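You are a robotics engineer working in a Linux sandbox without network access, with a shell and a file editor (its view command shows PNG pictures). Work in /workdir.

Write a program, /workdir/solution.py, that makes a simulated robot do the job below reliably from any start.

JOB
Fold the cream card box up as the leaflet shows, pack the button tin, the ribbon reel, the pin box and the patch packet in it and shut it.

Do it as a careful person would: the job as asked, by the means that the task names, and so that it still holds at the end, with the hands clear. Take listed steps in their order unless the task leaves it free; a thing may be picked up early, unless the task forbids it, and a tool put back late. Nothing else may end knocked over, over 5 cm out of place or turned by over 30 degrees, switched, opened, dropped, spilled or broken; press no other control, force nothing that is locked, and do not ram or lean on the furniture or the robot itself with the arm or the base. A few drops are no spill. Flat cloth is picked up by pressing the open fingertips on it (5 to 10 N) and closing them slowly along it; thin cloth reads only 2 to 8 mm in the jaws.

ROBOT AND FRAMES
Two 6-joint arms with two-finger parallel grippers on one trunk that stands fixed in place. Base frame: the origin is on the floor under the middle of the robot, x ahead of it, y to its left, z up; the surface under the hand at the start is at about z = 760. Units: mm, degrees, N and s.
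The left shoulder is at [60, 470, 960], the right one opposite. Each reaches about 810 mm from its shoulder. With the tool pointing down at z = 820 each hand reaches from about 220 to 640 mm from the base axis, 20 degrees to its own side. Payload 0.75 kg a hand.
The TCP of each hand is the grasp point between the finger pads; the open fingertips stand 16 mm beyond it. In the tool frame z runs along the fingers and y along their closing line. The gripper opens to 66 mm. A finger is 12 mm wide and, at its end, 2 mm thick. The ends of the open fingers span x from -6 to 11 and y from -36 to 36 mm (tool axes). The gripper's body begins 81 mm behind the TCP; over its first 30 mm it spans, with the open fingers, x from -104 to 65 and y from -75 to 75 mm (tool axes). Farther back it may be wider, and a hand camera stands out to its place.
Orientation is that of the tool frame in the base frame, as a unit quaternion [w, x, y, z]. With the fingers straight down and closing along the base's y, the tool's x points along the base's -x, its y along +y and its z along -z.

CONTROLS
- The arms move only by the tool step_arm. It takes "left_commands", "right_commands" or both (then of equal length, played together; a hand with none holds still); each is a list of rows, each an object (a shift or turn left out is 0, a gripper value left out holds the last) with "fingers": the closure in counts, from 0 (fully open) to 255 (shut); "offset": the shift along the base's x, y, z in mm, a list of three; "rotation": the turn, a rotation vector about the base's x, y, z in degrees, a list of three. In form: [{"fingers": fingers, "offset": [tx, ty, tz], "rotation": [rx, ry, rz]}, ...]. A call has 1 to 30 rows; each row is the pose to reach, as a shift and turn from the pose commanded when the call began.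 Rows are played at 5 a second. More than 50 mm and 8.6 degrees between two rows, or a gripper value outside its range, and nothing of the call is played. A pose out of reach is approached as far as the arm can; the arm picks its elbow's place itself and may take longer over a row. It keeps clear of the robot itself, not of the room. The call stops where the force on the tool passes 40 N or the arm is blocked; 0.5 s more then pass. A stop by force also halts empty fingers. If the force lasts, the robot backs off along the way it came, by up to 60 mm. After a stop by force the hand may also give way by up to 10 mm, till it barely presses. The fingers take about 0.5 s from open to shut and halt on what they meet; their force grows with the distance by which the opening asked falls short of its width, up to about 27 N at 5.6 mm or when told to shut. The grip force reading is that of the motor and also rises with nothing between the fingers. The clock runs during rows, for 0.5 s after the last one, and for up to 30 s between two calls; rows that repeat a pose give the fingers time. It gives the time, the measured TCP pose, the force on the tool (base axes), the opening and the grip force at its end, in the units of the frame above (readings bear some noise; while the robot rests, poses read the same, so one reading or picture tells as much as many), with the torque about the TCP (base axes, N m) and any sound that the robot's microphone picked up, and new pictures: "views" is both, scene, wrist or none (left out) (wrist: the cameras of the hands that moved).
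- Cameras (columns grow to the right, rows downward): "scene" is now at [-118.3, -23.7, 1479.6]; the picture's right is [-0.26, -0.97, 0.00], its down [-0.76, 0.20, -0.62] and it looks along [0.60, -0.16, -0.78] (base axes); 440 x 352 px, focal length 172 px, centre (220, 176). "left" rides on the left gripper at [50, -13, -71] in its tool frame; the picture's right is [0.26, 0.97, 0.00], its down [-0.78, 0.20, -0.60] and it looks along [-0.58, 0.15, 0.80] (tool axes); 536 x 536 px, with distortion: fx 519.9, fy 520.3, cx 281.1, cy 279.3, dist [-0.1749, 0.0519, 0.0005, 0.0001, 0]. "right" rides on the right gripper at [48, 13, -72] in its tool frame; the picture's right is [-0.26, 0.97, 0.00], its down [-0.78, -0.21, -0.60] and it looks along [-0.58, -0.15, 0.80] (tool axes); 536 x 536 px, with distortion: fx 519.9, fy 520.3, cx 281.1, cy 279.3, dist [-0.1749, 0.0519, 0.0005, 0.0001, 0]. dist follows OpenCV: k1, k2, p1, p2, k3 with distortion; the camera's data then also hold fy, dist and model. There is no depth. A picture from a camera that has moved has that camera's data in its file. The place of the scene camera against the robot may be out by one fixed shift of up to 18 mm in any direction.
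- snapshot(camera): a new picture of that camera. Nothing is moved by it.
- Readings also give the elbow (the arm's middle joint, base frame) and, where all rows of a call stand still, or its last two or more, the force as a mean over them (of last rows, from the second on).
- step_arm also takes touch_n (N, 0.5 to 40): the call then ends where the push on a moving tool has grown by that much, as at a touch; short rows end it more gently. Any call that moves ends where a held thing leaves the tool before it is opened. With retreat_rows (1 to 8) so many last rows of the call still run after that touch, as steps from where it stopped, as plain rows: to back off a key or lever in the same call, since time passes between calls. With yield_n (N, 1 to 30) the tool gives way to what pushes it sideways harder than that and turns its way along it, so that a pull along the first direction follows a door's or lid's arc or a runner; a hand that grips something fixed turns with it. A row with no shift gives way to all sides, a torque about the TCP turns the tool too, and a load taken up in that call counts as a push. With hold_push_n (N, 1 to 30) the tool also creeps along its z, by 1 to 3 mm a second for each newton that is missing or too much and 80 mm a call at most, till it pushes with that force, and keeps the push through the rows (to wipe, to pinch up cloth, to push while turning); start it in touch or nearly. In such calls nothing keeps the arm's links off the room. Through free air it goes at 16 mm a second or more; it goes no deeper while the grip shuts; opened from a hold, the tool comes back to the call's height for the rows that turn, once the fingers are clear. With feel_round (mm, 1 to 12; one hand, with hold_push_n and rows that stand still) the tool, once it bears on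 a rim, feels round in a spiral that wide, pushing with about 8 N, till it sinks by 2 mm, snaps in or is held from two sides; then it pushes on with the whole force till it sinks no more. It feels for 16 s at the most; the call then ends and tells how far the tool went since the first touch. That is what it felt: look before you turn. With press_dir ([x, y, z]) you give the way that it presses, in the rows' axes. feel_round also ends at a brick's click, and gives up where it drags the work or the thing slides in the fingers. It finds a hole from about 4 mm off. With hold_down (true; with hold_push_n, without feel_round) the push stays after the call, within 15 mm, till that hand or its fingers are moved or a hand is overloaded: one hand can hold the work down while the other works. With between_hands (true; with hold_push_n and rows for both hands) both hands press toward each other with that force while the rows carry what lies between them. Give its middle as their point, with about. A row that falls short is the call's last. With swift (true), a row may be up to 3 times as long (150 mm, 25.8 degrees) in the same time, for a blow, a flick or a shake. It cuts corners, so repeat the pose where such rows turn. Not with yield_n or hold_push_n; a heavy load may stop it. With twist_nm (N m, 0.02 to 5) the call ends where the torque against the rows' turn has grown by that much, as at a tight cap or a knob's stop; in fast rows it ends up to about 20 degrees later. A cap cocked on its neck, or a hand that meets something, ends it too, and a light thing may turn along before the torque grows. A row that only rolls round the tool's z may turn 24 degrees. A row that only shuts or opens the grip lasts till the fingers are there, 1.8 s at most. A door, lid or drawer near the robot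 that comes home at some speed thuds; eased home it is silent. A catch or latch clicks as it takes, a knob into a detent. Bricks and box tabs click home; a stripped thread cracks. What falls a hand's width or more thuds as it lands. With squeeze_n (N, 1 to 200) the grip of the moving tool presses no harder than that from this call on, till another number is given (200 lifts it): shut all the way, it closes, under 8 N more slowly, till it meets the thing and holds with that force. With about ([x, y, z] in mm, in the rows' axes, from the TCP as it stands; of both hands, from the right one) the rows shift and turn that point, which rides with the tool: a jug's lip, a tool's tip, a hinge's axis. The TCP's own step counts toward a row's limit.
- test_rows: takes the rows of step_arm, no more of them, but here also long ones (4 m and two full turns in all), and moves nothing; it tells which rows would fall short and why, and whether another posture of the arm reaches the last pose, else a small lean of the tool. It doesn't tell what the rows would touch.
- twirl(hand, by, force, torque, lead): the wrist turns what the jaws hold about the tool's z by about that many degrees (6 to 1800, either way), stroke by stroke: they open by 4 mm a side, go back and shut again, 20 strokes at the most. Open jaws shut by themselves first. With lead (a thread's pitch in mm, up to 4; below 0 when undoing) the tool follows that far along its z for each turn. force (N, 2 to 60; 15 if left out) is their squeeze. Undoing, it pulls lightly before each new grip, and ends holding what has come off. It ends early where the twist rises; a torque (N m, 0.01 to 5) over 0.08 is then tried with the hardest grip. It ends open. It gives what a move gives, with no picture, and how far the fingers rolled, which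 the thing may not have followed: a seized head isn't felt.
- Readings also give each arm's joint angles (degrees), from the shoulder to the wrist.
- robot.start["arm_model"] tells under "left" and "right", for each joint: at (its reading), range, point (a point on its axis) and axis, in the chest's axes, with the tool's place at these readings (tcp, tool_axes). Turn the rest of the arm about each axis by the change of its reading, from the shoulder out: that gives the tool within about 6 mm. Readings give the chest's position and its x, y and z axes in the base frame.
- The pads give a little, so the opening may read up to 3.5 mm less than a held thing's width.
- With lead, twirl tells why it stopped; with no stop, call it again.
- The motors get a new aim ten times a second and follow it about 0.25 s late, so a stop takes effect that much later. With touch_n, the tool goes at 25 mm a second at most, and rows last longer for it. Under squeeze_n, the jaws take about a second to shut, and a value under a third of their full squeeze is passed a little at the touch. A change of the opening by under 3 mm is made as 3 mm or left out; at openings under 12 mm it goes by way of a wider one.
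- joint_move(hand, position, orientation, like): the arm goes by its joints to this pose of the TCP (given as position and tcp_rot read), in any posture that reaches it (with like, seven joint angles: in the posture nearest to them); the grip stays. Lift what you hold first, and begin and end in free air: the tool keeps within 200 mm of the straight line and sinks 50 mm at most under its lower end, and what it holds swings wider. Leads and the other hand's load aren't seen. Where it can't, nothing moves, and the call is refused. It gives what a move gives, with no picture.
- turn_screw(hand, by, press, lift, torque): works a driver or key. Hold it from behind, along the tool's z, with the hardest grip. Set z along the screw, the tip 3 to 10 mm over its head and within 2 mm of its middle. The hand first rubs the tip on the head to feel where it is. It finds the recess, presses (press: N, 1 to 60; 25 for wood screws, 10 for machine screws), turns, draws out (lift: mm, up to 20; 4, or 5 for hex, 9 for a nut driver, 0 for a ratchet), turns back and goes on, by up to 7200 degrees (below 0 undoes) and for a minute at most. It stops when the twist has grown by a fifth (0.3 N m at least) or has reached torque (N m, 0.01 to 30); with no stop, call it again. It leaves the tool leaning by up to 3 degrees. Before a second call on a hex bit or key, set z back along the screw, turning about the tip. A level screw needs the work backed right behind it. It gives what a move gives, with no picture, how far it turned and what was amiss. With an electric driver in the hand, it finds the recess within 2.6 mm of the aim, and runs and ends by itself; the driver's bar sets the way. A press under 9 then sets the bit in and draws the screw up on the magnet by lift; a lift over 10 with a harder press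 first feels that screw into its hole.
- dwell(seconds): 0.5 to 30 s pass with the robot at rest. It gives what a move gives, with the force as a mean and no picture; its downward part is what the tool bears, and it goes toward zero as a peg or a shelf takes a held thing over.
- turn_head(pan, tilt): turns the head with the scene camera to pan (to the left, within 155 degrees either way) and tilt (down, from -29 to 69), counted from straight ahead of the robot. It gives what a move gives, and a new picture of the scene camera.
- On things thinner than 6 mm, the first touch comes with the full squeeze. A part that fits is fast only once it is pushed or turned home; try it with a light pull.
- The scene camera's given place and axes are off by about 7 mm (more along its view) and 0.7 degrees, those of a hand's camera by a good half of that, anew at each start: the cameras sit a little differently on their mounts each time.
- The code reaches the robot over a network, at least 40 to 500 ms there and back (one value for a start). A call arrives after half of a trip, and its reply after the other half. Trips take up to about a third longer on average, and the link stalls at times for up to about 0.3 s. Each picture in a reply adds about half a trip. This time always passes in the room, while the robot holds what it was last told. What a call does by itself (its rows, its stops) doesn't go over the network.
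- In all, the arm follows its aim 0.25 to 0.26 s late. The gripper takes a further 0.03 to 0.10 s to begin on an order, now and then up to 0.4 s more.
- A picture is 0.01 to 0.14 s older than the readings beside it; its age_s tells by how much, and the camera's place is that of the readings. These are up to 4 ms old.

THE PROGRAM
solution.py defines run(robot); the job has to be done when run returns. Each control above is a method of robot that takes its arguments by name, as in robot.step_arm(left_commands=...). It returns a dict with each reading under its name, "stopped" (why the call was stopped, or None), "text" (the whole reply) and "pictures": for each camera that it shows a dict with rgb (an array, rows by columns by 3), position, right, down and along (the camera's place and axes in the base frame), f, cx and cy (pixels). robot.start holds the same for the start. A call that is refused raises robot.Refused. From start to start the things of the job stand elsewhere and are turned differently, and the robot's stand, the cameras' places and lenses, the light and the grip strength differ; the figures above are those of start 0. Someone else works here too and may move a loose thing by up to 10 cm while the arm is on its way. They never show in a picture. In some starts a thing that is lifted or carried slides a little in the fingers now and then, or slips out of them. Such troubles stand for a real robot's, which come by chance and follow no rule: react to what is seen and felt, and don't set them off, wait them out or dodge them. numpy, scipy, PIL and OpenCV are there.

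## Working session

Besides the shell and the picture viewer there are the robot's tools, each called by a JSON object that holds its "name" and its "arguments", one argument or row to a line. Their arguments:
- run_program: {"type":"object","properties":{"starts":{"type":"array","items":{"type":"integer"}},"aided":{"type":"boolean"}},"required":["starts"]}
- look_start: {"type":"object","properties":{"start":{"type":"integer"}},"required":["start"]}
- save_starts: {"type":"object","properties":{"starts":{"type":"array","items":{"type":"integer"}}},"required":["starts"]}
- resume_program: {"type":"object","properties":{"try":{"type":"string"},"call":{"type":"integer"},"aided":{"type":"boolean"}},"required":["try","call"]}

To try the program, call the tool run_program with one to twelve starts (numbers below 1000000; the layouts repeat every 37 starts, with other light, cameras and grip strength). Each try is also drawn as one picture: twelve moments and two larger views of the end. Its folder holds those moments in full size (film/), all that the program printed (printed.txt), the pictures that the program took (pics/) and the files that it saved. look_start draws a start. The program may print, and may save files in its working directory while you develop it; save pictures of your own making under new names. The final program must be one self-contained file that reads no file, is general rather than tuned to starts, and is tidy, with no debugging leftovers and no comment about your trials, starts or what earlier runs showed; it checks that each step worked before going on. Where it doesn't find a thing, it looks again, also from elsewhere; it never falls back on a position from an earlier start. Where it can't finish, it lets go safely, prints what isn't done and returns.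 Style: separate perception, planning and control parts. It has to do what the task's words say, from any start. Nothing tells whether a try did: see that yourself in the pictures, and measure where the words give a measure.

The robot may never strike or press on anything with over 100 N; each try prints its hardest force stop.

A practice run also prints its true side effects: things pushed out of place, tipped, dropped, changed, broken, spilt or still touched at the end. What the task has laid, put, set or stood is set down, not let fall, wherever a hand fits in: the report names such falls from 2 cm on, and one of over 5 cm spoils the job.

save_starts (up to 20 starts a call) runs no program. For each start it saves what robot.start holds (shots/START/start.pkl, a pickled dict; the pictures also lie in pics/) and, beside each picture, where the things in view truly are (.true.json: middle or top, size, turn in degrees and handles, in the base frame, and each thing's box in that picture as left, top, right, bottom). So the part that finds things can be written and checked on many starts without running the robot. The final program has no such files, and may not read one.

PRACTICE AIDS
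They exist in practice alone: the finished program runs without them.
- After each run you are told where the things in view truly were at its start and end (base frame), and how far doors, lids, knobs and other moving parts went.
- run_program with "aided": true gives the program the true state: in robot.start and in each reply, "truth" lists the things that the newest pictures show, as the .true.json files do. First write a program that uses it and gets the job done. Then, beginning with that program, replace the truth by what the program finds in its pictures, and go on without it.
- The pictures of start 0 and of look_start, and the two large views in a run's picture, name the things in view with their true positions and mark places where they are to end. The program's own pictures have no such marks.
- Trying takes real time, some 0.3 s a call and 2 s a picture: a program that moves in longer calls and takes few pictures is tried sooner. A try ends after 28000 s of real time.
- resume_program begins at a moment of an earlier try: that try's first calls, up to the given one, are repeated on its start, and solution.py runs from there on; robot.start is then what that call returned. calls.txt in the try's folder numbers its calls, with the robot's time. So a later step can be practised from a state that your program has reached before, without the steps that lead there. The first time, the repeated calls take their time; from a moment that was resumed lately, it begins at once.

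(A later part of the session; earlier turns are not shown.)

{"name": "resume_program", "arguments": {
  "try": "047_start19",
  "call": 791,
  "aided": true
}}

```text
start 19: the program ran to its end; ended at 1256 s after 101 calls; force stops 0; side effects: none; picture: runs/048_start19/film.png
truly, at the start (base frame, mm): cream card box middle [395.0, -300.0, 761.0], turned 180.0 degrees; button tin middle [425.0, 136.0, 774.0], turned -106.0 degrees; cream card box inside top [395.0, -302.0, 763.0], turned 180.0 degrees; ribbon reel middle [319.0, 77.0, 774.0], turned -106.0 degrees; pin box middle [402.0, 53.0, 773.0], turned -106.0 degrees; patch packet middle [342.0, 160.0, 774.0], turned -106.0 degrees; cream card box left side middle [517.0, -300.0, 761.0], turned to -0.0 degrees (shut 90.0, open 0.0); cream card box front wall middle [395.0, -183.0, 761.0], turned to -0.0 degrees (shut 90.0, open 0.0); cream card box back wall middle [395.0, -418.0, 761.0], turned to -0.0 degrees (shut 90.0, open 0.0); cream card box left front ear middle [517.0, -183.0, 761.0], turned to -0.0 degrees (shut 90.0, open 0.0); cream card box wall top middle [395.0, -154.0, 761.0], turned to 0.0 degrees (shut 90.0, open 0.0); cream card box left back ear middle [517.0, -417.0, 761.0], turned to 0.0 degrees (shut 90.0, open 0.0); cream card box right side middle [273.0, -300.0, 761.0], turned to 0.0 degrees (shut 90.0, open 0.0); leaflet middle [673.0, -370.0, 893.0], turned -97.0 degrees; cream card box inner wall middle [395.0, -126.0, 761.0], turned to 0.0 degrees (shut 90.0, open 0.0); wooden tray middle [372.0, 107.0, 766.0], turned -106.0 degrees
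truly, at the end (base frame, mm): button tin middle [425.0, 136.0, 774.0], turned -106.0 degrees; ribbon reel middle [319.0, 77.0, 774.0], turned -106.0 degrees; pin box middle [402.0, 53.0, 773.0], turned -106.0 degrees; patch packet middle [342.0, 160.0, 774.0], turned -106.0 degrees; cream card box wall top middle [368.0, -145.0, 813.0], turned to 82.2 degrees (shut 90.0, open 0.0); cream card box inner wall middle [368.0, -149.0, 788.0], turned to 97.5 degrees (shut 90.0, open 0.0); cream card box front wall middle [369.0, -142.0, 787.0], turned to 89.5 degrees (shut 90.0, open 0.0); cream card box lid flap middle [367.0, -153.0, 785.0], turned to 86.2 degrees (shut 90.0, open 0.0); cream card box lid middle [348.0, -237.0, 809.0], turned to 93.2 degrees (shut 90.0, open 0.0); cream card box back wall middle [329.0, -321.0, 787.0], turned to 89.0 degrees (shut 90.0, open 0.0); cream card box right side middle [255.0, -211.0, 787.0], turned to 89.5 degrees (shut 90.0, open 0.0); cream card box left lid wing middle [439.0, -255.0, 789.0], turned to 87.9 degrees (shut 90.0, open 0.0); cream card box left side middle [444.0, -253.0, 787.0], turned to 89.5 degrees (shut 90.0, open 0.0); wooden tray middle [372.0, 107.0, 766.0], turned -106.0 degrees; leaflet middle [673.0, -370.0, 893.0], turned -97.0 degrees; handwritten list middle [644.0, 127.0, 760.0], its own corners [[517.0, 141.0, 760.0], [588.0, 12.0, 760.0], [772.0, 112.0, 760.0], [701.0, 242.0, 760.0]], 100% lying open
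truly, parts that move: cream card box left side turns from 90 (shut) to 0 (open) degrees: -0 at the start, -0 to 89.5 on the way, 89.5 at the end; cream card box front wall turns from 90 (shut) to 0 (open) degrees: -0 at the start, -0 to 90 on the way, 89.5 at the end; cream card box back wall turns from 90 (shut) to 0 (open) degrees: -0 at the start, -0 to 90.5 on the way, 89 at the end; cream card box left front ear turns from 90 (shut) to 0 (open) degrees: -0 at the start, -0 to 89.9 on the way, 89.9 at the end; cream card box wall top turns from 90 (shut) to 0 (open) degrees: 0 at the start, 0 to 82.4 on the way, 82.2 at the end; cream card box left back ear turns from 90 (shut) to 0 (open) degrees: 0 at the start, 0 to 89.4 on the way, 89.4 at the end; cream card box right side turns from 90 (shut) to 0 (open) degrees: 0 at the start, 0 to 89.5 on the way, 89.5 at the end; cream card box inner wall turns from 90 (shut) to 0 (open) degrees: 0 at the start, 0 to 97.5 on the way, 97.5 at the end
```

```bash
cd /workdir; cat $(ls -d runs/* | tail -1)/log.txt; cat dev/e19.py
```

```text
RESUME hooked 1140.9 1140.9
free [-94.1 22.5 121.4] [-92.3 22.6 121.3] F [-0.7 -1.2 4.4] g1.8/33.5 (-5.5 2.1 -0.0|0.0 -0.1 0.5) wing+=85.9 wing-=87.9 flap=39.6 lid=52.8
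back [19.4 -94.6 44.1] [18.5 -54.0 88.6] F [0.7 -0.3 -2.0] g60.3/0.1 (-5.2 2.1 -0.5|-0.0 0.0 0.6) wing+=86.1 wing-=87.8 flap=39.6 lid=53.6 back=87.2
Lout [19.4 -94.6 44.1] [18.5 -54.0 88.6] F [0.7 -0.3 -2.0] g60.3/0.1 (-5.0 2.4 -0.4|-0.0 -0.0 0.7) wing+=85.1 wing-=86.3 flap=39.7 lid=50.4 back=87.1
e30 [20.3 -91.7 40.3] [19.9 -48.1 78.7] F [-3.0 1.1 4.3] g58.1/1.3 (-4.7 3.2 -0.4|0.3 0.0 0.8) wing+=86.6 wing-=87.2 flap=39.8 lid=57.7 back=90.4
e24 [20.2 -93.1 40.6] [20.3 -46.6 74.9] F [2.9 0.4 -1.3] g57.8/0.1 (-4.1 4.5 -0.4|0.0 0.1 0.8) wing+=86.8 wing-=87.3 flap=39.8 lid=61.8 back=90.4
CHECKPOINT backed 1174.6
[(0, 0), (180, 0), (0, -12), (180, -12)]
at [-37.4 69.7 160.7] [-37.7 89.7 138.5] F [-3.7 4.7 -0.9] g29.9/0.0 (-6.5 2.0 -0.2|0.1 0.0 0.3) wing+=86.8 wing-=87.3 flap=39.8 lid=61.1 back=90.4
f60 [-34.5 62.6 144.0] [-34.6 82.5 121.7] F [-2.8 5.2 -0.9] g29.9/0.1 (-6.5 1.7 -0.3|0.1 -0.0 0.3) wing+=86.8 wing-=87.3 flap=65.1 lid=61.2 back=90.3
f80 [-33.8 56.8 137.3] [-33.9 76.9 115.1] F [-1.9 5.7 0.5] g29.9/0.1 (-6.1 0.7 -0.3|0.1 -0.1 0.3) wing+=86.8 wing-=87.3 flap=80.0 lid=61.8 back=90.2
f95 [-34.8 50.4 131.9] [-34.9 70.3 109.6] F [2.5 -1.7 1.0] g29.9/0.8 (-6.5 -1.7 -0.3|0.1 0.0 1.0) wing+=86.8 wing-=87.3 flap=92.5 lid=63.0 back=89.9
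f108 [-34.6 46.1 130.7] [-34.5 66.3 108.4] F [0.4 3.6 1.0] g30.1/0.9 (-6.6 -2.0 -0.3|0.2 -0.0 1.3) wing+=86.8 wing-=87.3 flap=100.2 lid=62.9 back=89.9
e18 [-37.9 54.2 96.3] [-38.0 74.6 74.1] F [-2.4 5.8 0.7] g30.1/1.0 (-7.6 -2.5 -0.4|0.1 -0.0 1.9) wing+=87.2 wing-=87.5 flap=96.2 lid=75.5 back=89.3
e14 [-36.1 55.9 92.5] [-36.1 76.0 70.2] F [0.3 -1.1 2.7] g30.1/0.3 (-7.6 -2.6 -0.1|0.0 0.0 1.9) wing+=87.3 wing-=87.6 flap=95.1 lid=77.0 back=89.3
e10 [-36.6 59.2 78.9] [-36.8 79.1 56.9] F [-5.4 3.3 3.7] g29.7/0.1 (-7.6 -1.4 -0.3|0.1 -0.0 2.1) wing+=87.5 wing-=87.7 flap=94.3 lid=82.1 back=89.1
e8 [-35.4 58.3 77.3] [-35.5 77.3 55.7] F [0.2 -2.9 12.3] g28.8/0.0 (-7.6 -1.4 -0.0|0.0 -0.0 2.1) wing+=87.5 wing-=87.7 flap=94.0 lid=83.0 back=88.8
in [-35.4 58.3 77.3] [-35.5 77.3 55.7] F [0.2 -2.9 12.3] g28.8/0.0 (-7.6 -1.5 0.0|-0.1 -0.0 2.1) wing+=87.5 wing-=87.7 flap=94.0 lid=83.0 back=88.8
R [13.8 -96.8 38.6] [13.9 -44.9 57.1] F [-1.4 -2.3 12.3] g55.1/0.7 (-7.5 -1.4 -0.4|0.0 0.0 2.1) wing+=87.6 wing-=87.7 flap=94.3 lid=84.8 back=89.9
off [-33.8 90.5 100.9] [-33.7 110.5 78.7] F [4.2 -5.8 -1.9] g29.9/0.1 (-8.3 -0.2 -0.3|0.1 -0.0 1.8) wing+=87.8 wing-=87.8 flap=90.4 lid=89.4 back=89.1
press [-20.8 62.5 49.1] [-20.8 62.5 49.1] F [-2.0 1.1 10.3] g0.0/25.8 (-8.4 -0.6 -0.3|0.1 0.0 1.9) wing+=87.9 wing-=87.8 flap=86.0 lid=93.2 back=89.0
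press [-20.7 62.6 48.9] [-20.7 62.6 48.9] F [2.7 -5.4 21.8] g0.0/25.3 (-8.5 -0.6 -0.2|-0.1 0.0 1.9) wing+=87.9 wing-=87.8 flap=86.0 lid=93.2 back=89.0
end [18.8 -120.8 114.5] [18.7 -69.2 132.8] F [0.1 0.2 -2.9] g54.7/0.1 (-10.3 1.7 -0.1|-0.0 0.1 2.2) wing+=87.9 wing-=87.8 flap=86.2 lid=93.2 back=89.0
def run(robot):
    st=restore(robot); R,L,OFF,B=st['R'],st['L'],st['OFF'],st['B']; DBG['B']=B=OFF@where(robot,('right','left','scene'))
    DBG['K']=['back','lid','flap','wing+','wing-']
    R.relax(); R.follow([pose(None,B[:3,:3]@[18,0,0])@R.aim],5); R.follow([pose(None,B[:3,:3]@[0,-40,90])@R.aim],15); note(L,'free',('scene',))
    T,g=back_hold(B,87,41); R.travel(T@pose(None,[0,0,-90]),g); R.follow([T@pose(None,[0,0,-8])],10); R.servo([T],2); R.follow([back_hold(B,89,37)],2,hold=2); note(R,'back',('right','scene'))
    L.follow([],gap=20,hold=3); L.follow([L.aim@pose(None,[0,0,-100])],10); note(R,'Lout',('scene',))
    for e in (30,24):
        R.servo([back_hold(B,90,e)],2,limit=15); note(R,'e%d'%e,('scene',))
    checkpoint(robot,'backed',R=R,L=L,OFF=OFF,B=B)
    DBG['B']=B=OFF@where(robot,('right','left','scene')); e=180-ANG['back']-ANG['lid']
    opts=[(t,l) for l in (0,12,-12) for t in (0,180) if all(L.reaches(flap_push(B,*a,t,l)[0]) and L.joints(flap_push(B,*a,t,l)[0])[4]>24 for a in ((e,40),(e,105),(8,100)))]; log(opts); t,l=opts[0]
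    P=lambda *a,**k: flap_push(B,*a,t,l,**k)
    L.travel(P(e,40)[0]@pose(None,[0,0,-70]),30); L.follow([P(e,40,out=5)],10); note(L,'at',('left','scene'))
    for f in (60,80,95,108):
        L.servo([P(e,f)],3,limit=15); note(L,'f%d'%f,('scene',))
    for e2 in (18,14,10,8):
        L.servo([P(e2,108-(18-e2))],3,limit=15); note(L,'e%d'%e2,('scene',))
    note(L,'in',('left','right'))
    R.follow([back_hold(B,90,5)],2); R.press(12); note(R,'R',('scene',))
    L.relax(); L.follow([L.aim@pose(None,[0,0,-40])],5); note(L,'off',('scene',))
    top=lambda z: across(B,-20,np.array([62,z])+heading(132),[62,z],t,l)[0]
    L.follow([(top(105),0)],8); L.follow([top(56)],3)
    for f in (12,22): L.press(f); note(L,'press',('scene',))
    L.follow([top(100)],4); R.relax(); R.follow([R.aim@pose(None,[0,0,-80])],5); robot.dwell(seconds=5); note(R,'end',('scene','left','right'))
```

View /workdir/runs/048_start19/film.png

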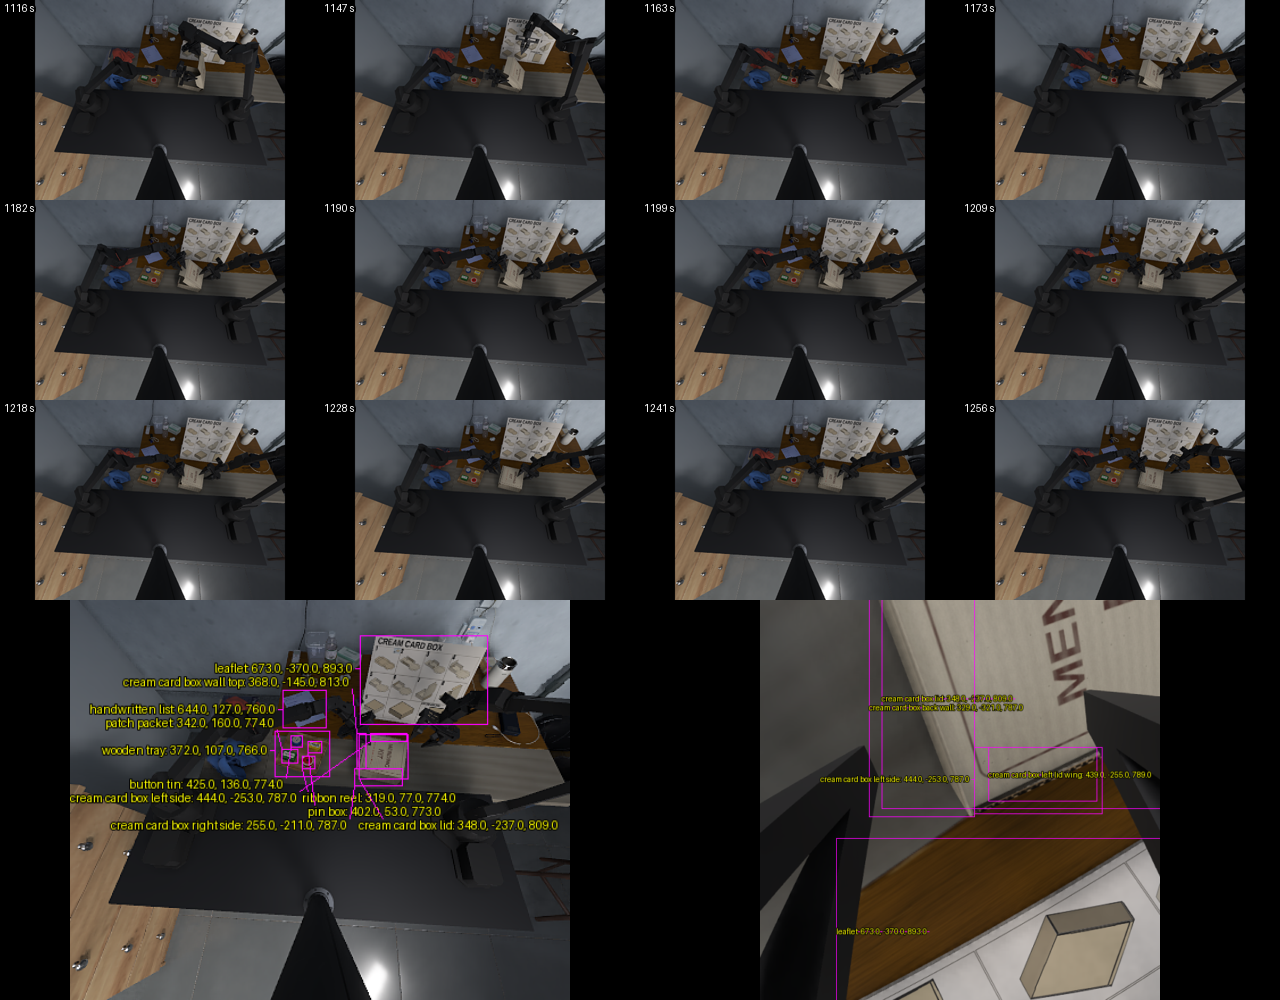

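```bash
cd /workdir; wc dev/core.py dev/vision.py dev/control.py dev/devtools.py dev/fold.py dev/lid.py; cat dev/core.py dev/control.py
```

```text
   49   142  2794 dev/core.py
  130   376  7879 dev/vision.py
  172   639 10576 dev/control.py
   82   335  5156 dev/devtools.py
  168   698 11306 dev/fold.py
   45   165  3106 dev/lid.py
  646  2355 40817 total
import re
import numpy as np, cv2
from scipy.spatial.transform import Rotation as Rot
np.set_printoptions(precision=1,suppress=True,linewidth=200)
def rot(axis,deg):
    a=np.eye(3)['xyz'.index(axis)] if isinstance(axis,str) else np.asarray(axis,float)/np.linalg.norm(axis)
    return Rot.from_rotvec(a*np.radians(deg)).as_matrix()
def pose(R=None,p=(0,0,0)):
    T=np.eye(4)
    if R is not None: T[:3,:3]=R
    T[:3,3]=p; return T
def inv(T): return pose(T[:3,:3].T,-T[:3,:3].T@T[:3,3])
def apply(T,P): return np.asarray(P,float)@T[:3,:3].T+T[:3,3]
def rotvec(R): return Rot.from_matrix(R).as_rotvec(degrees=True)
def from_rotvec(v): return Rot.from_rotvec(np.asarray(v,float),degrees=True).as_matrix()
def turn_about(axis,point,deg):
    R=rot(axis,deg); p=np.asarray(point,float); return pose(R,p-R@p)
def blend(A,B,t):
    return pose(from_rotvec(t*rotvec(B[:3,:3]@A[:3,:3].T))@A[:3,:3],A[:3,3]+t*(B[:3,3]-A[:3,3]))
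def unit(v): v=np.asarray(v,float); return v/np.linalg.norm(v)
DOWN=np.diag([-1.,1,-1])
SH={'left':np.array([60,470,960.]),'right':np.array([60,-470,960.])}
LIM=np.array([[-175,175],[-104,70],[2,178],[-175,175],[-105,126],[-175,175]],float)
def joints_of(reply,h):
    q=np.array(reply[h+'_joint angles'],float)[[0,1,3,4,5,6]]
    return q*([-1,1,1,-1,1,-1] if h=='left' else 1)
def fk(h,q,frames=False):
    T=pose(None,SH[h]); F=[]
    for ax,a,off in zip('zyyzyz',q,([0,0,0],[59.5,0,300],[0,0,200],[0,0,100],[0,0,104.8],[0,0,95.1])):
        T=T@pose(rot(ax,a)); F.append(T); T=T@pose(None,off)
    return (T,F) if frames else T
def ik(h,T):
    w=T[:3,3]-199.9*T[:3,2]-SH[h]; r=np.hypot(w[0],w[1]); d=np.linalg.norm(w); L1=np.hypot(59.5,300); L2=300; b=np.degrees(np.arctan2(59.5,300))
    c=(d*d-L1*L1-L2*L2)/(2*L1*L2)
    if abs(c)>1: return None
    e=np.arccos(c); q1=np.degrees(np.arctan2(w[1],w[0]))
    q2=np.degrees(np.arctan2(r,w[2])-np.arctan2(L2*np.sin(e),L1+L2*np.cos(e)))-b; q3=np.degrees(e)+b
    M=(rot('z',q1)@rot('y',q2+q3)).T@T[:3,:3]
    q5=np.degrees(np.arccos(np.clip(M[2,2],-1,1))); q4=np.degrees(np.arctan2(M[1,2],M[0,2])); q6=np.degrees(np.arctan2(M[2,1],-M[2,0]))
    return np.array([q1,q2,q3,q4,q5,q6])
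CAM={'right':(np.array([48.6,13.3,-73.4]),np.array([[-0.2565,0.9665,0],[-0.776,-0.206,-0.596],[-0.576,-0.153,0.803]]).T),
     'left':(np.array([48.8,-13.2,-72.4]),np.array([[0.2565,0.9665,0],[-0.776,0.206,-0.596],[-0.576,0.153,0.803]]).T)}
def ortho(R):
    u,_,vt=np.linalg.svd(R); return u@vt
CAMT={h:pose(ortho(R),p) for h,(p,R) in CAM.items()}
def look_pose(h,eye,target,down):
    z=unit(np.subtract(target,eye)); x=unit(np.cross(down,z)); return pose(np.array([x,np.cross(z,x),z]).T,eye)@inv(CAMT[h])
def tcp_of(reply,h):
    q=reply[h+'_tcp_rot']; return pose(Rot.from_quat([q[1],q[2],q[3],q[0]]).as_matrix(),reply[h+'_position'])
TABLE=760.
TIP=np.array([2.9,0,16.7])
GIVE=np.array([.14,.14,.13,.3,.28,.3])
COMPLY=np.array([.2,.18,.2,.4,.4,.5])
LOADED=1.7
def gravity(h,q):
    _,F=fk(h,q,True); tq=np.zeros(6)
    for k,c,m in ((1,[20,0,200],.8),(2,[0,0,100],.33),(3,[0,0,60],.4),(4,[0,0,45],.12),(5,[-15,0,15],.75)):
        p=apply(F[k],c)
        for j in range(1,k+1):
            a=F[j][:3,'xyz'.index('zyyzyz'[j])]; d=p-F[j][:3,3]; tq[j]+=9.81e-3*m*(d[0]*a[1]-d[1]*a[0])
    return tq
def dead_band(g): return np.array([.18,.2+.085*abs(g[1]),.33,.2,.23,.15])
def counts(gap): return float(np.clip((65.9-gap)/.2595,0,255)) if gap>0 else 255.
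def jacobian(h,q,point):
    _,F=fk(h,q,True); A=[F[j][:3,'xyz'.index('zyyzyz'[j])] for j in range(6)]
    return np.array([np.r_[np.cross(a,point-f[:3,3]),a] for a,f in zip(A,F)]).T
class Hand:
    def __init__(s,robot,name):
        s.robot=robot; s.name=name; s.cal=np.zeros(18); s.lag=np.zeros(6); s.bias=np.zeros(6); s.push=np.zeros(3)
        s.reply=robot.start; s.q=s.read(); s.cmd=fk(name,s.q-GIVE*gravity(name,s.q)); s.gap=66.; s.calibrated=False; s.synced=False
    def base(s,cal=None): return twist((s.cal if cal is None else cal)[12:],SH[s.name])
    def mount(s,cal=None): return CAMT[s.name]@twist((s.cal if cal is None else cal)[6:12],np.zeros(3))
    def true(s,q,cal=None): return s.base(cal)@fk(s.name,q+(s.cal if cal is None else cal)[:6])
    def joints(s,T):
        q=ik(s.name,inv(s.base())@T); return None if q is None else q-s.cal[:6]
    def reaches(s,T,margin=3.):
        q=s.joints(T); return q is not None and bool(np.all((q>LIM[:,0]+margin)&(q<LIM[:,1]-margin))) and q[2]>22 and q[4]>12
    def read(s): return ik(s.name,tcp_of(s.reply,s.name))
    def now(s): return s.true(s.read())
    def opening(s): return s.reply[s.name+'_finger_gap']
    def force(s): return np.array(s.reply.get(s.name+'_mean force',s.reply[s.name+'_wrist_force']))
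    def send(s,Ts,gaps,**opt):
        while Ts:
            rows=[dict(offset=[float(v) for v in T[:3,3]-s.cmd[:3,3]],rotation=[float(v) for v in rotvec(T[:3,:3]@s.cmd[:3,:3].T)],fingers=counts(g)) for T,g in zip(Ts[:30],gaps)]
            s.reply=s.robot.step_arm(**{s.name+'_commands':rows},**opt); done=len(rows); s.cmd=Ts[done-1]; why=s.reply['stopped']
            trace(s)
            if why:
                log('STOP',why[:60]); s.cmd=tcp_of(s.reply,s.name); s.synced=False
                if 'held thing left' not in why:
                    s.q=s.read(); s.push=np.zeros(3); s.lag=np.zeros(6); return False
                done=int(re.search(r'row (\d+)',why).group(1))-1
                if np.linalg.norm(rotvec(Ts[done][:3,:3]@s.cmd[:3,:3].T))>8: Ts=Ts[:done]+[blend(s.cmd,Ts[done],.5)]+Ts[done:]; gaps=gaps[:done+1]+gaps[done:]
            Ts,gaps=Ts[done:],gaps[done:]
        return True
    @property
    def aim(s): return s.true(s.q)
    def order(s,q,push):
        g=gravity(s.name,q); tq=jacobian(s.name,q,apply(fk(s.name,q),TIP))[:3].T@push/1000
        loaded=np.clip(tq/4,-1,1)*LOADED
        s.lag=np.clip(s.lag+5*(q-s.q)+np.clip(.15*tq,-.4,.4),np.maximum(loaded,0)-1,np.minimum(loaded,0)+1); s.q=q
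        return fk(s.name,q-GIVE*g+COMPLY*tq+s.lag*dead_band(g)+s.bias)
    def follow(s,path,speed=6.,gap=None,hold=0,push=(0,0,0),**opt):
        """path: true poses, or (pose, gap) pairs."""
        Ts=[]; gaps=[]; push=np.asarray(push,float)
        if gap is not None: s.gap=gap
        for w in path:
            T,g=w if isinstance(w,tuple) else (w,s.gap); A=s.aim
            n=int(max(1,np.ceil(np.linalg.norm(T[:3,3]-A[:3,3])/speed),np.ceil(np.linalg.norm(rotvec(T[:3,:3]@A[:3,:3].T))/min(7.,speed*.6))))
            for i in range(1,n+1):
                s.push=s.push+np.clip(push-s.push,-3,3)
                Ts.append(s.order(s.joints(blend(A,T,i/n)),s.push)); gaps.append(s.gap+(g-s.gap)*i/n)
            s.gap=g
        for _ in range(hold):
            s.push=s.push+np.clip(push-s.push,-3,3); Ts.append(s.order(s.q,s.push)); gaps.append(s.gap)
        return s.send(Ts,gaps,**opt)
    def go(s,T,speed=35.,**k): return s.follow([T],speed,**k)
    def travel(s,T,gap=None,hold=0):
        """A free move along a line in joint space, arched where that would dip."""
        q0,q1=s.q,s.joints(T); floor=min(s.aim[2,3],T[2,3]); way=[]
        for t in np.linspace(0,1,int(np.abs(q1-q0).max()/3)+2)[1:]:
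            W=s.true(q0+t*(q1-q0)); W[2,3]=max(W[2,3],floor)
            way.append(W if s.joints(W) is not None else s.true(q0+t*(q1-q0)))
        keep=[s.aim]
        for W,N in zip(way,way[1:]):
            if np.linalg.norm(N[:3,3]-keep[-1][:3,3])>35 or np.linalg.norm(rotvec(N[:3,:3]@keep[-1][:3,:3].T))>7: keep.append(W)
        return s.follow(keep[1:]+[T],35,gap,hold)
    def error(s): return apply(s.now(),TIP)-apply(s.aim,TIP)
    def servo(s,path,speed=3.,tol=1.2,tries=3,limit=28.,**opt):
        """Follows the path, then leans into the remaining error.  Tells whether the hand got there."""
        s.follow(path,speed,**opt); opt.pop('gap',None); opt.pop('hold',None)
        for _ in range(tries):
            if np.linalg.norm(s.error())<tol or np.linalg.norm(s.force())>limit: break
            step=s.q-s.read(); s.extra=step*min(1,5/np.linalg.norm(s.error()))
            s.bias=s.bias+s.extra; s.follow([],hold=1,**opt)
        return np.linalg.norm(s.error())<2*tol
    def relax(s,**opt):
        """Takes the leaning back."""
        start=s.bias; n=int(np.abs(start).max()/.4)+1; rows=[]
        for k in range(n): s.bias=start*(1-(k+1)/n); rows.append(s.order(s.q,s.push))
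        s.send(rows,[s.gap]*n,**opt)
    def trim(s,force):
        """The push to ask for next, so that the reading comes to the given downward force."""
        return np.array([0,0,float(np.clip(s.push[2]-.6*(force-s.force()[2]),-force-15,0))])
    def press(s,force,tol=3.,**opt):
        push=[0,0,min(s.push[2],-.7*force)]
        for _ in range(5):
            s.follow([],hold=max(2,int(abs(push[2]-s.push[2])/3)+1),push=push,**opt)
            if abs(s.force()[2]-force)<tol: break
            push=s.trim(force)
    def sync(s):
        if getattr(s,'synced',False): return
        T=s.order(s.q,s.push); x,y,z,w=Rot.from_matrix(T[:3,:3]).as_quat(); t=s.reply['time_s']
        s.reply=s.robot.joint_move(hand=s.name,position=[float(v) for v in T[:3,3]],orientation=[float(v) for v in (w,x,y,z)],like=s.reply[s.name+'_joint angles'])
        s.cmd=T; s.synced=True; log('sync',s.reply['time_s']-t,s.error())
    def look(s):
        r=s.robot.snapshot(camera=s.name); s.shot=r
        v=View(r['pictures'][s.name],s.name,s.opening(),s.mount() if s.calibrated else None); v.q=s.read(); v.T=s.true(v.q)@s.mount(); return v
def flat_pose(b): return pose(rot('z',b[2]),[b[0],b[1],TABLE])
def flat_params(B): return np.array([B[0,3],B[1,3],np.degrees(np.arctan2(B[1,0],B[0,0]))])
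CAL_SD=np.array([1.5,.5,.5,3,1.5,3, .4,.4,.4,3,3,4, .3,.3,.3,1,1,1])
def bundle(hand,obs,b,free_box=True):
    def res(x):
        B=flat_pose(x[18:] if free_box else b); r=[]
        for v,P,tgt,n in obs:
            r.append(((v.pix(apply(inv(hand.true(v.q,x[:18])@hand.mount(x[:18]))@B,P))-tgt)*n).sum(1)*np.sqrt(25/len(P))/.5)
        return np.concatenate(r+[x[:18]/CAL_SD,(x[18:]-b)/[30,30,5]])
    sol=least_squares(res,np.r_[hand.cal,b],x_scale=np.r_[CAL_SD,3,3,1]); hand.cal=sol.x[:18]
    return sol.x[18:] if free_box else b,np.sqrt(np.mean(sol.fun[:-21]**2))
def observe_flat(hand,B,first):
    v=hand.look(); B1,_=search_flat(v,B,*((56,9,4,4.) if first else (12,3,3,3.)))
    got=fit_flat(v,inv(v.T)@B1)
    if got is None: return None
    C,info=got; 
    if info['inl']<.75*info['n']: return None
    P,N,_=flat_edges(); uv,n,ok=image_edges(v,C,P,N); off,st=match(v,uv,n,2); g=ok&(st>.04)&(abs(off)<1)
    return v,P[g],(uv+off[:,None]*n)[g],n[g]
def view_pose(hand,B,yaw,tx,ty,target,dist):
    R=B[:3,:3]@rot('x',tx)@rot('y',ty)@rot('z',yaw)@DOWN@hand.mount()[:3,:3]
    return pose(R,apply(B,[*target,0])-R[:,2]*dist)@inv(hand.mount())
def calibrate(hand,B):
    obs=[]; b=flat_params(B)
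    for k,(yaw,tx,ty,tgt,d) in enumerate([(15,0,25,(20,-10),400),(15,0,25,(20,-200),380),(-40,-25,0,(0,-150),300),(-70,-10,-15,(-20,-60),320),(-20,20,10,(0,50),280),(50,-20,30,(0,60),280),(100,-30,0,(0,40),330),(100,15,-10,(0,80),260)]):
        T=view_pose(hand,flat_pose(b),yaw,tx,ty,tgt,d)
        if not hand.reaches(T): log('skip',k); continue
        hand.go(T,hold=2)
        o=observe_flat(hand,flat_pose(b),len(obs)<2)
        if o: obs.append(o); b,rms=bundle(hand,obs,b); pass
    hand.calibrated=True
    return flat_pose(b)
def tip_pose(R,tip,y=0.):
    """Pose of the hand whose fingertip point (y along the closing line) is at tip."""
    return pose(R,np.asarray(tip,float)-R@(TIP+[0,y,0]))
def relocate(hand,B):
    hand.go(view_pose(hand,B,15,0,25,(0,0),330),hold=2)
    v,P,tgt,n=observe_flat(hand,B,False)
    sol=least_squares(lambda b:((v.pix(apply(inv(v.T)@flat_pose(b),P))-tgt)*n).sum(1),flat_params(B),loss='cauchy')
    return flat_pose(sol.x)
BODY=np.array([(x,y,-81) for x in (-104,65) for y in (-75,75)]+[(x,y,17) for x in (-6,11) for y in (-36,36)],float)
def lowest(T): return apply(T,BODY)[:,2].min()-TABLE
def left_views(hand,B,count=8):
    found=[]
    for az in (80,105,130):
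        for el in (32,48,64):
            for dist in (250,330,430):
                eye=apply(B,[0,70,0]+dist*np.r_[np.cos(np.radians(el))*heading(az),np.sin(np.radians(el))]); target=apply(B,[0,70,0])
                for roll in range(-180,180,45):
                    T=look_pose('left',eye,target,rot(target-eye,roll)@[0,0,-1.]); q=hand.joints(T)
                    if hand.reaches(T,8) and lowest(T)>90 and T[2,2]<-.35 and abs(q[3])<75 and abs(q[5])<150 and q[4]>20 and T[0,3]>270: found.append((T,q,dist))
    Q=np.array([np.r_[q*[1.5,1,1,1.5,1,.5],dist/6] for _,q,dist in found]); first=np.argmin([np.abs(q-hand.q).sum()-dist for _,q,dist in found]); chosen=[first]
    while len(chosen)<min(count,len(Q)): chosen.append(np.argmax(np.linalg.norm(Q[:,None]-Q[chosen],axis=2).min(1)))
    order=[chosen.pop(0)]
    while chosen: order.append(chosen.pop(np.argmin(np.abs(Q[chosen,:6]-Q[order[-1],:6]).max(1))))
    return [found[k][0] for k in order]
def calibrate_left(hand,B):
    obs=[]; b=flat_params(B)
    for T in left_views(hand,B):
        hand.travel(T,hold=2); o=observe_flat(hand,B,len(obs)<2)
        if o: obs.append(o); _,rms=bundle(hand,obs,b,False)
        log('left view',hand.q,o and (len(o[1]),round(rms,2)))
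    hand.calibrated=True
def heading(a): return np.array([np.cos(np.radians(a)),np.sin(np.radians(a))])
```

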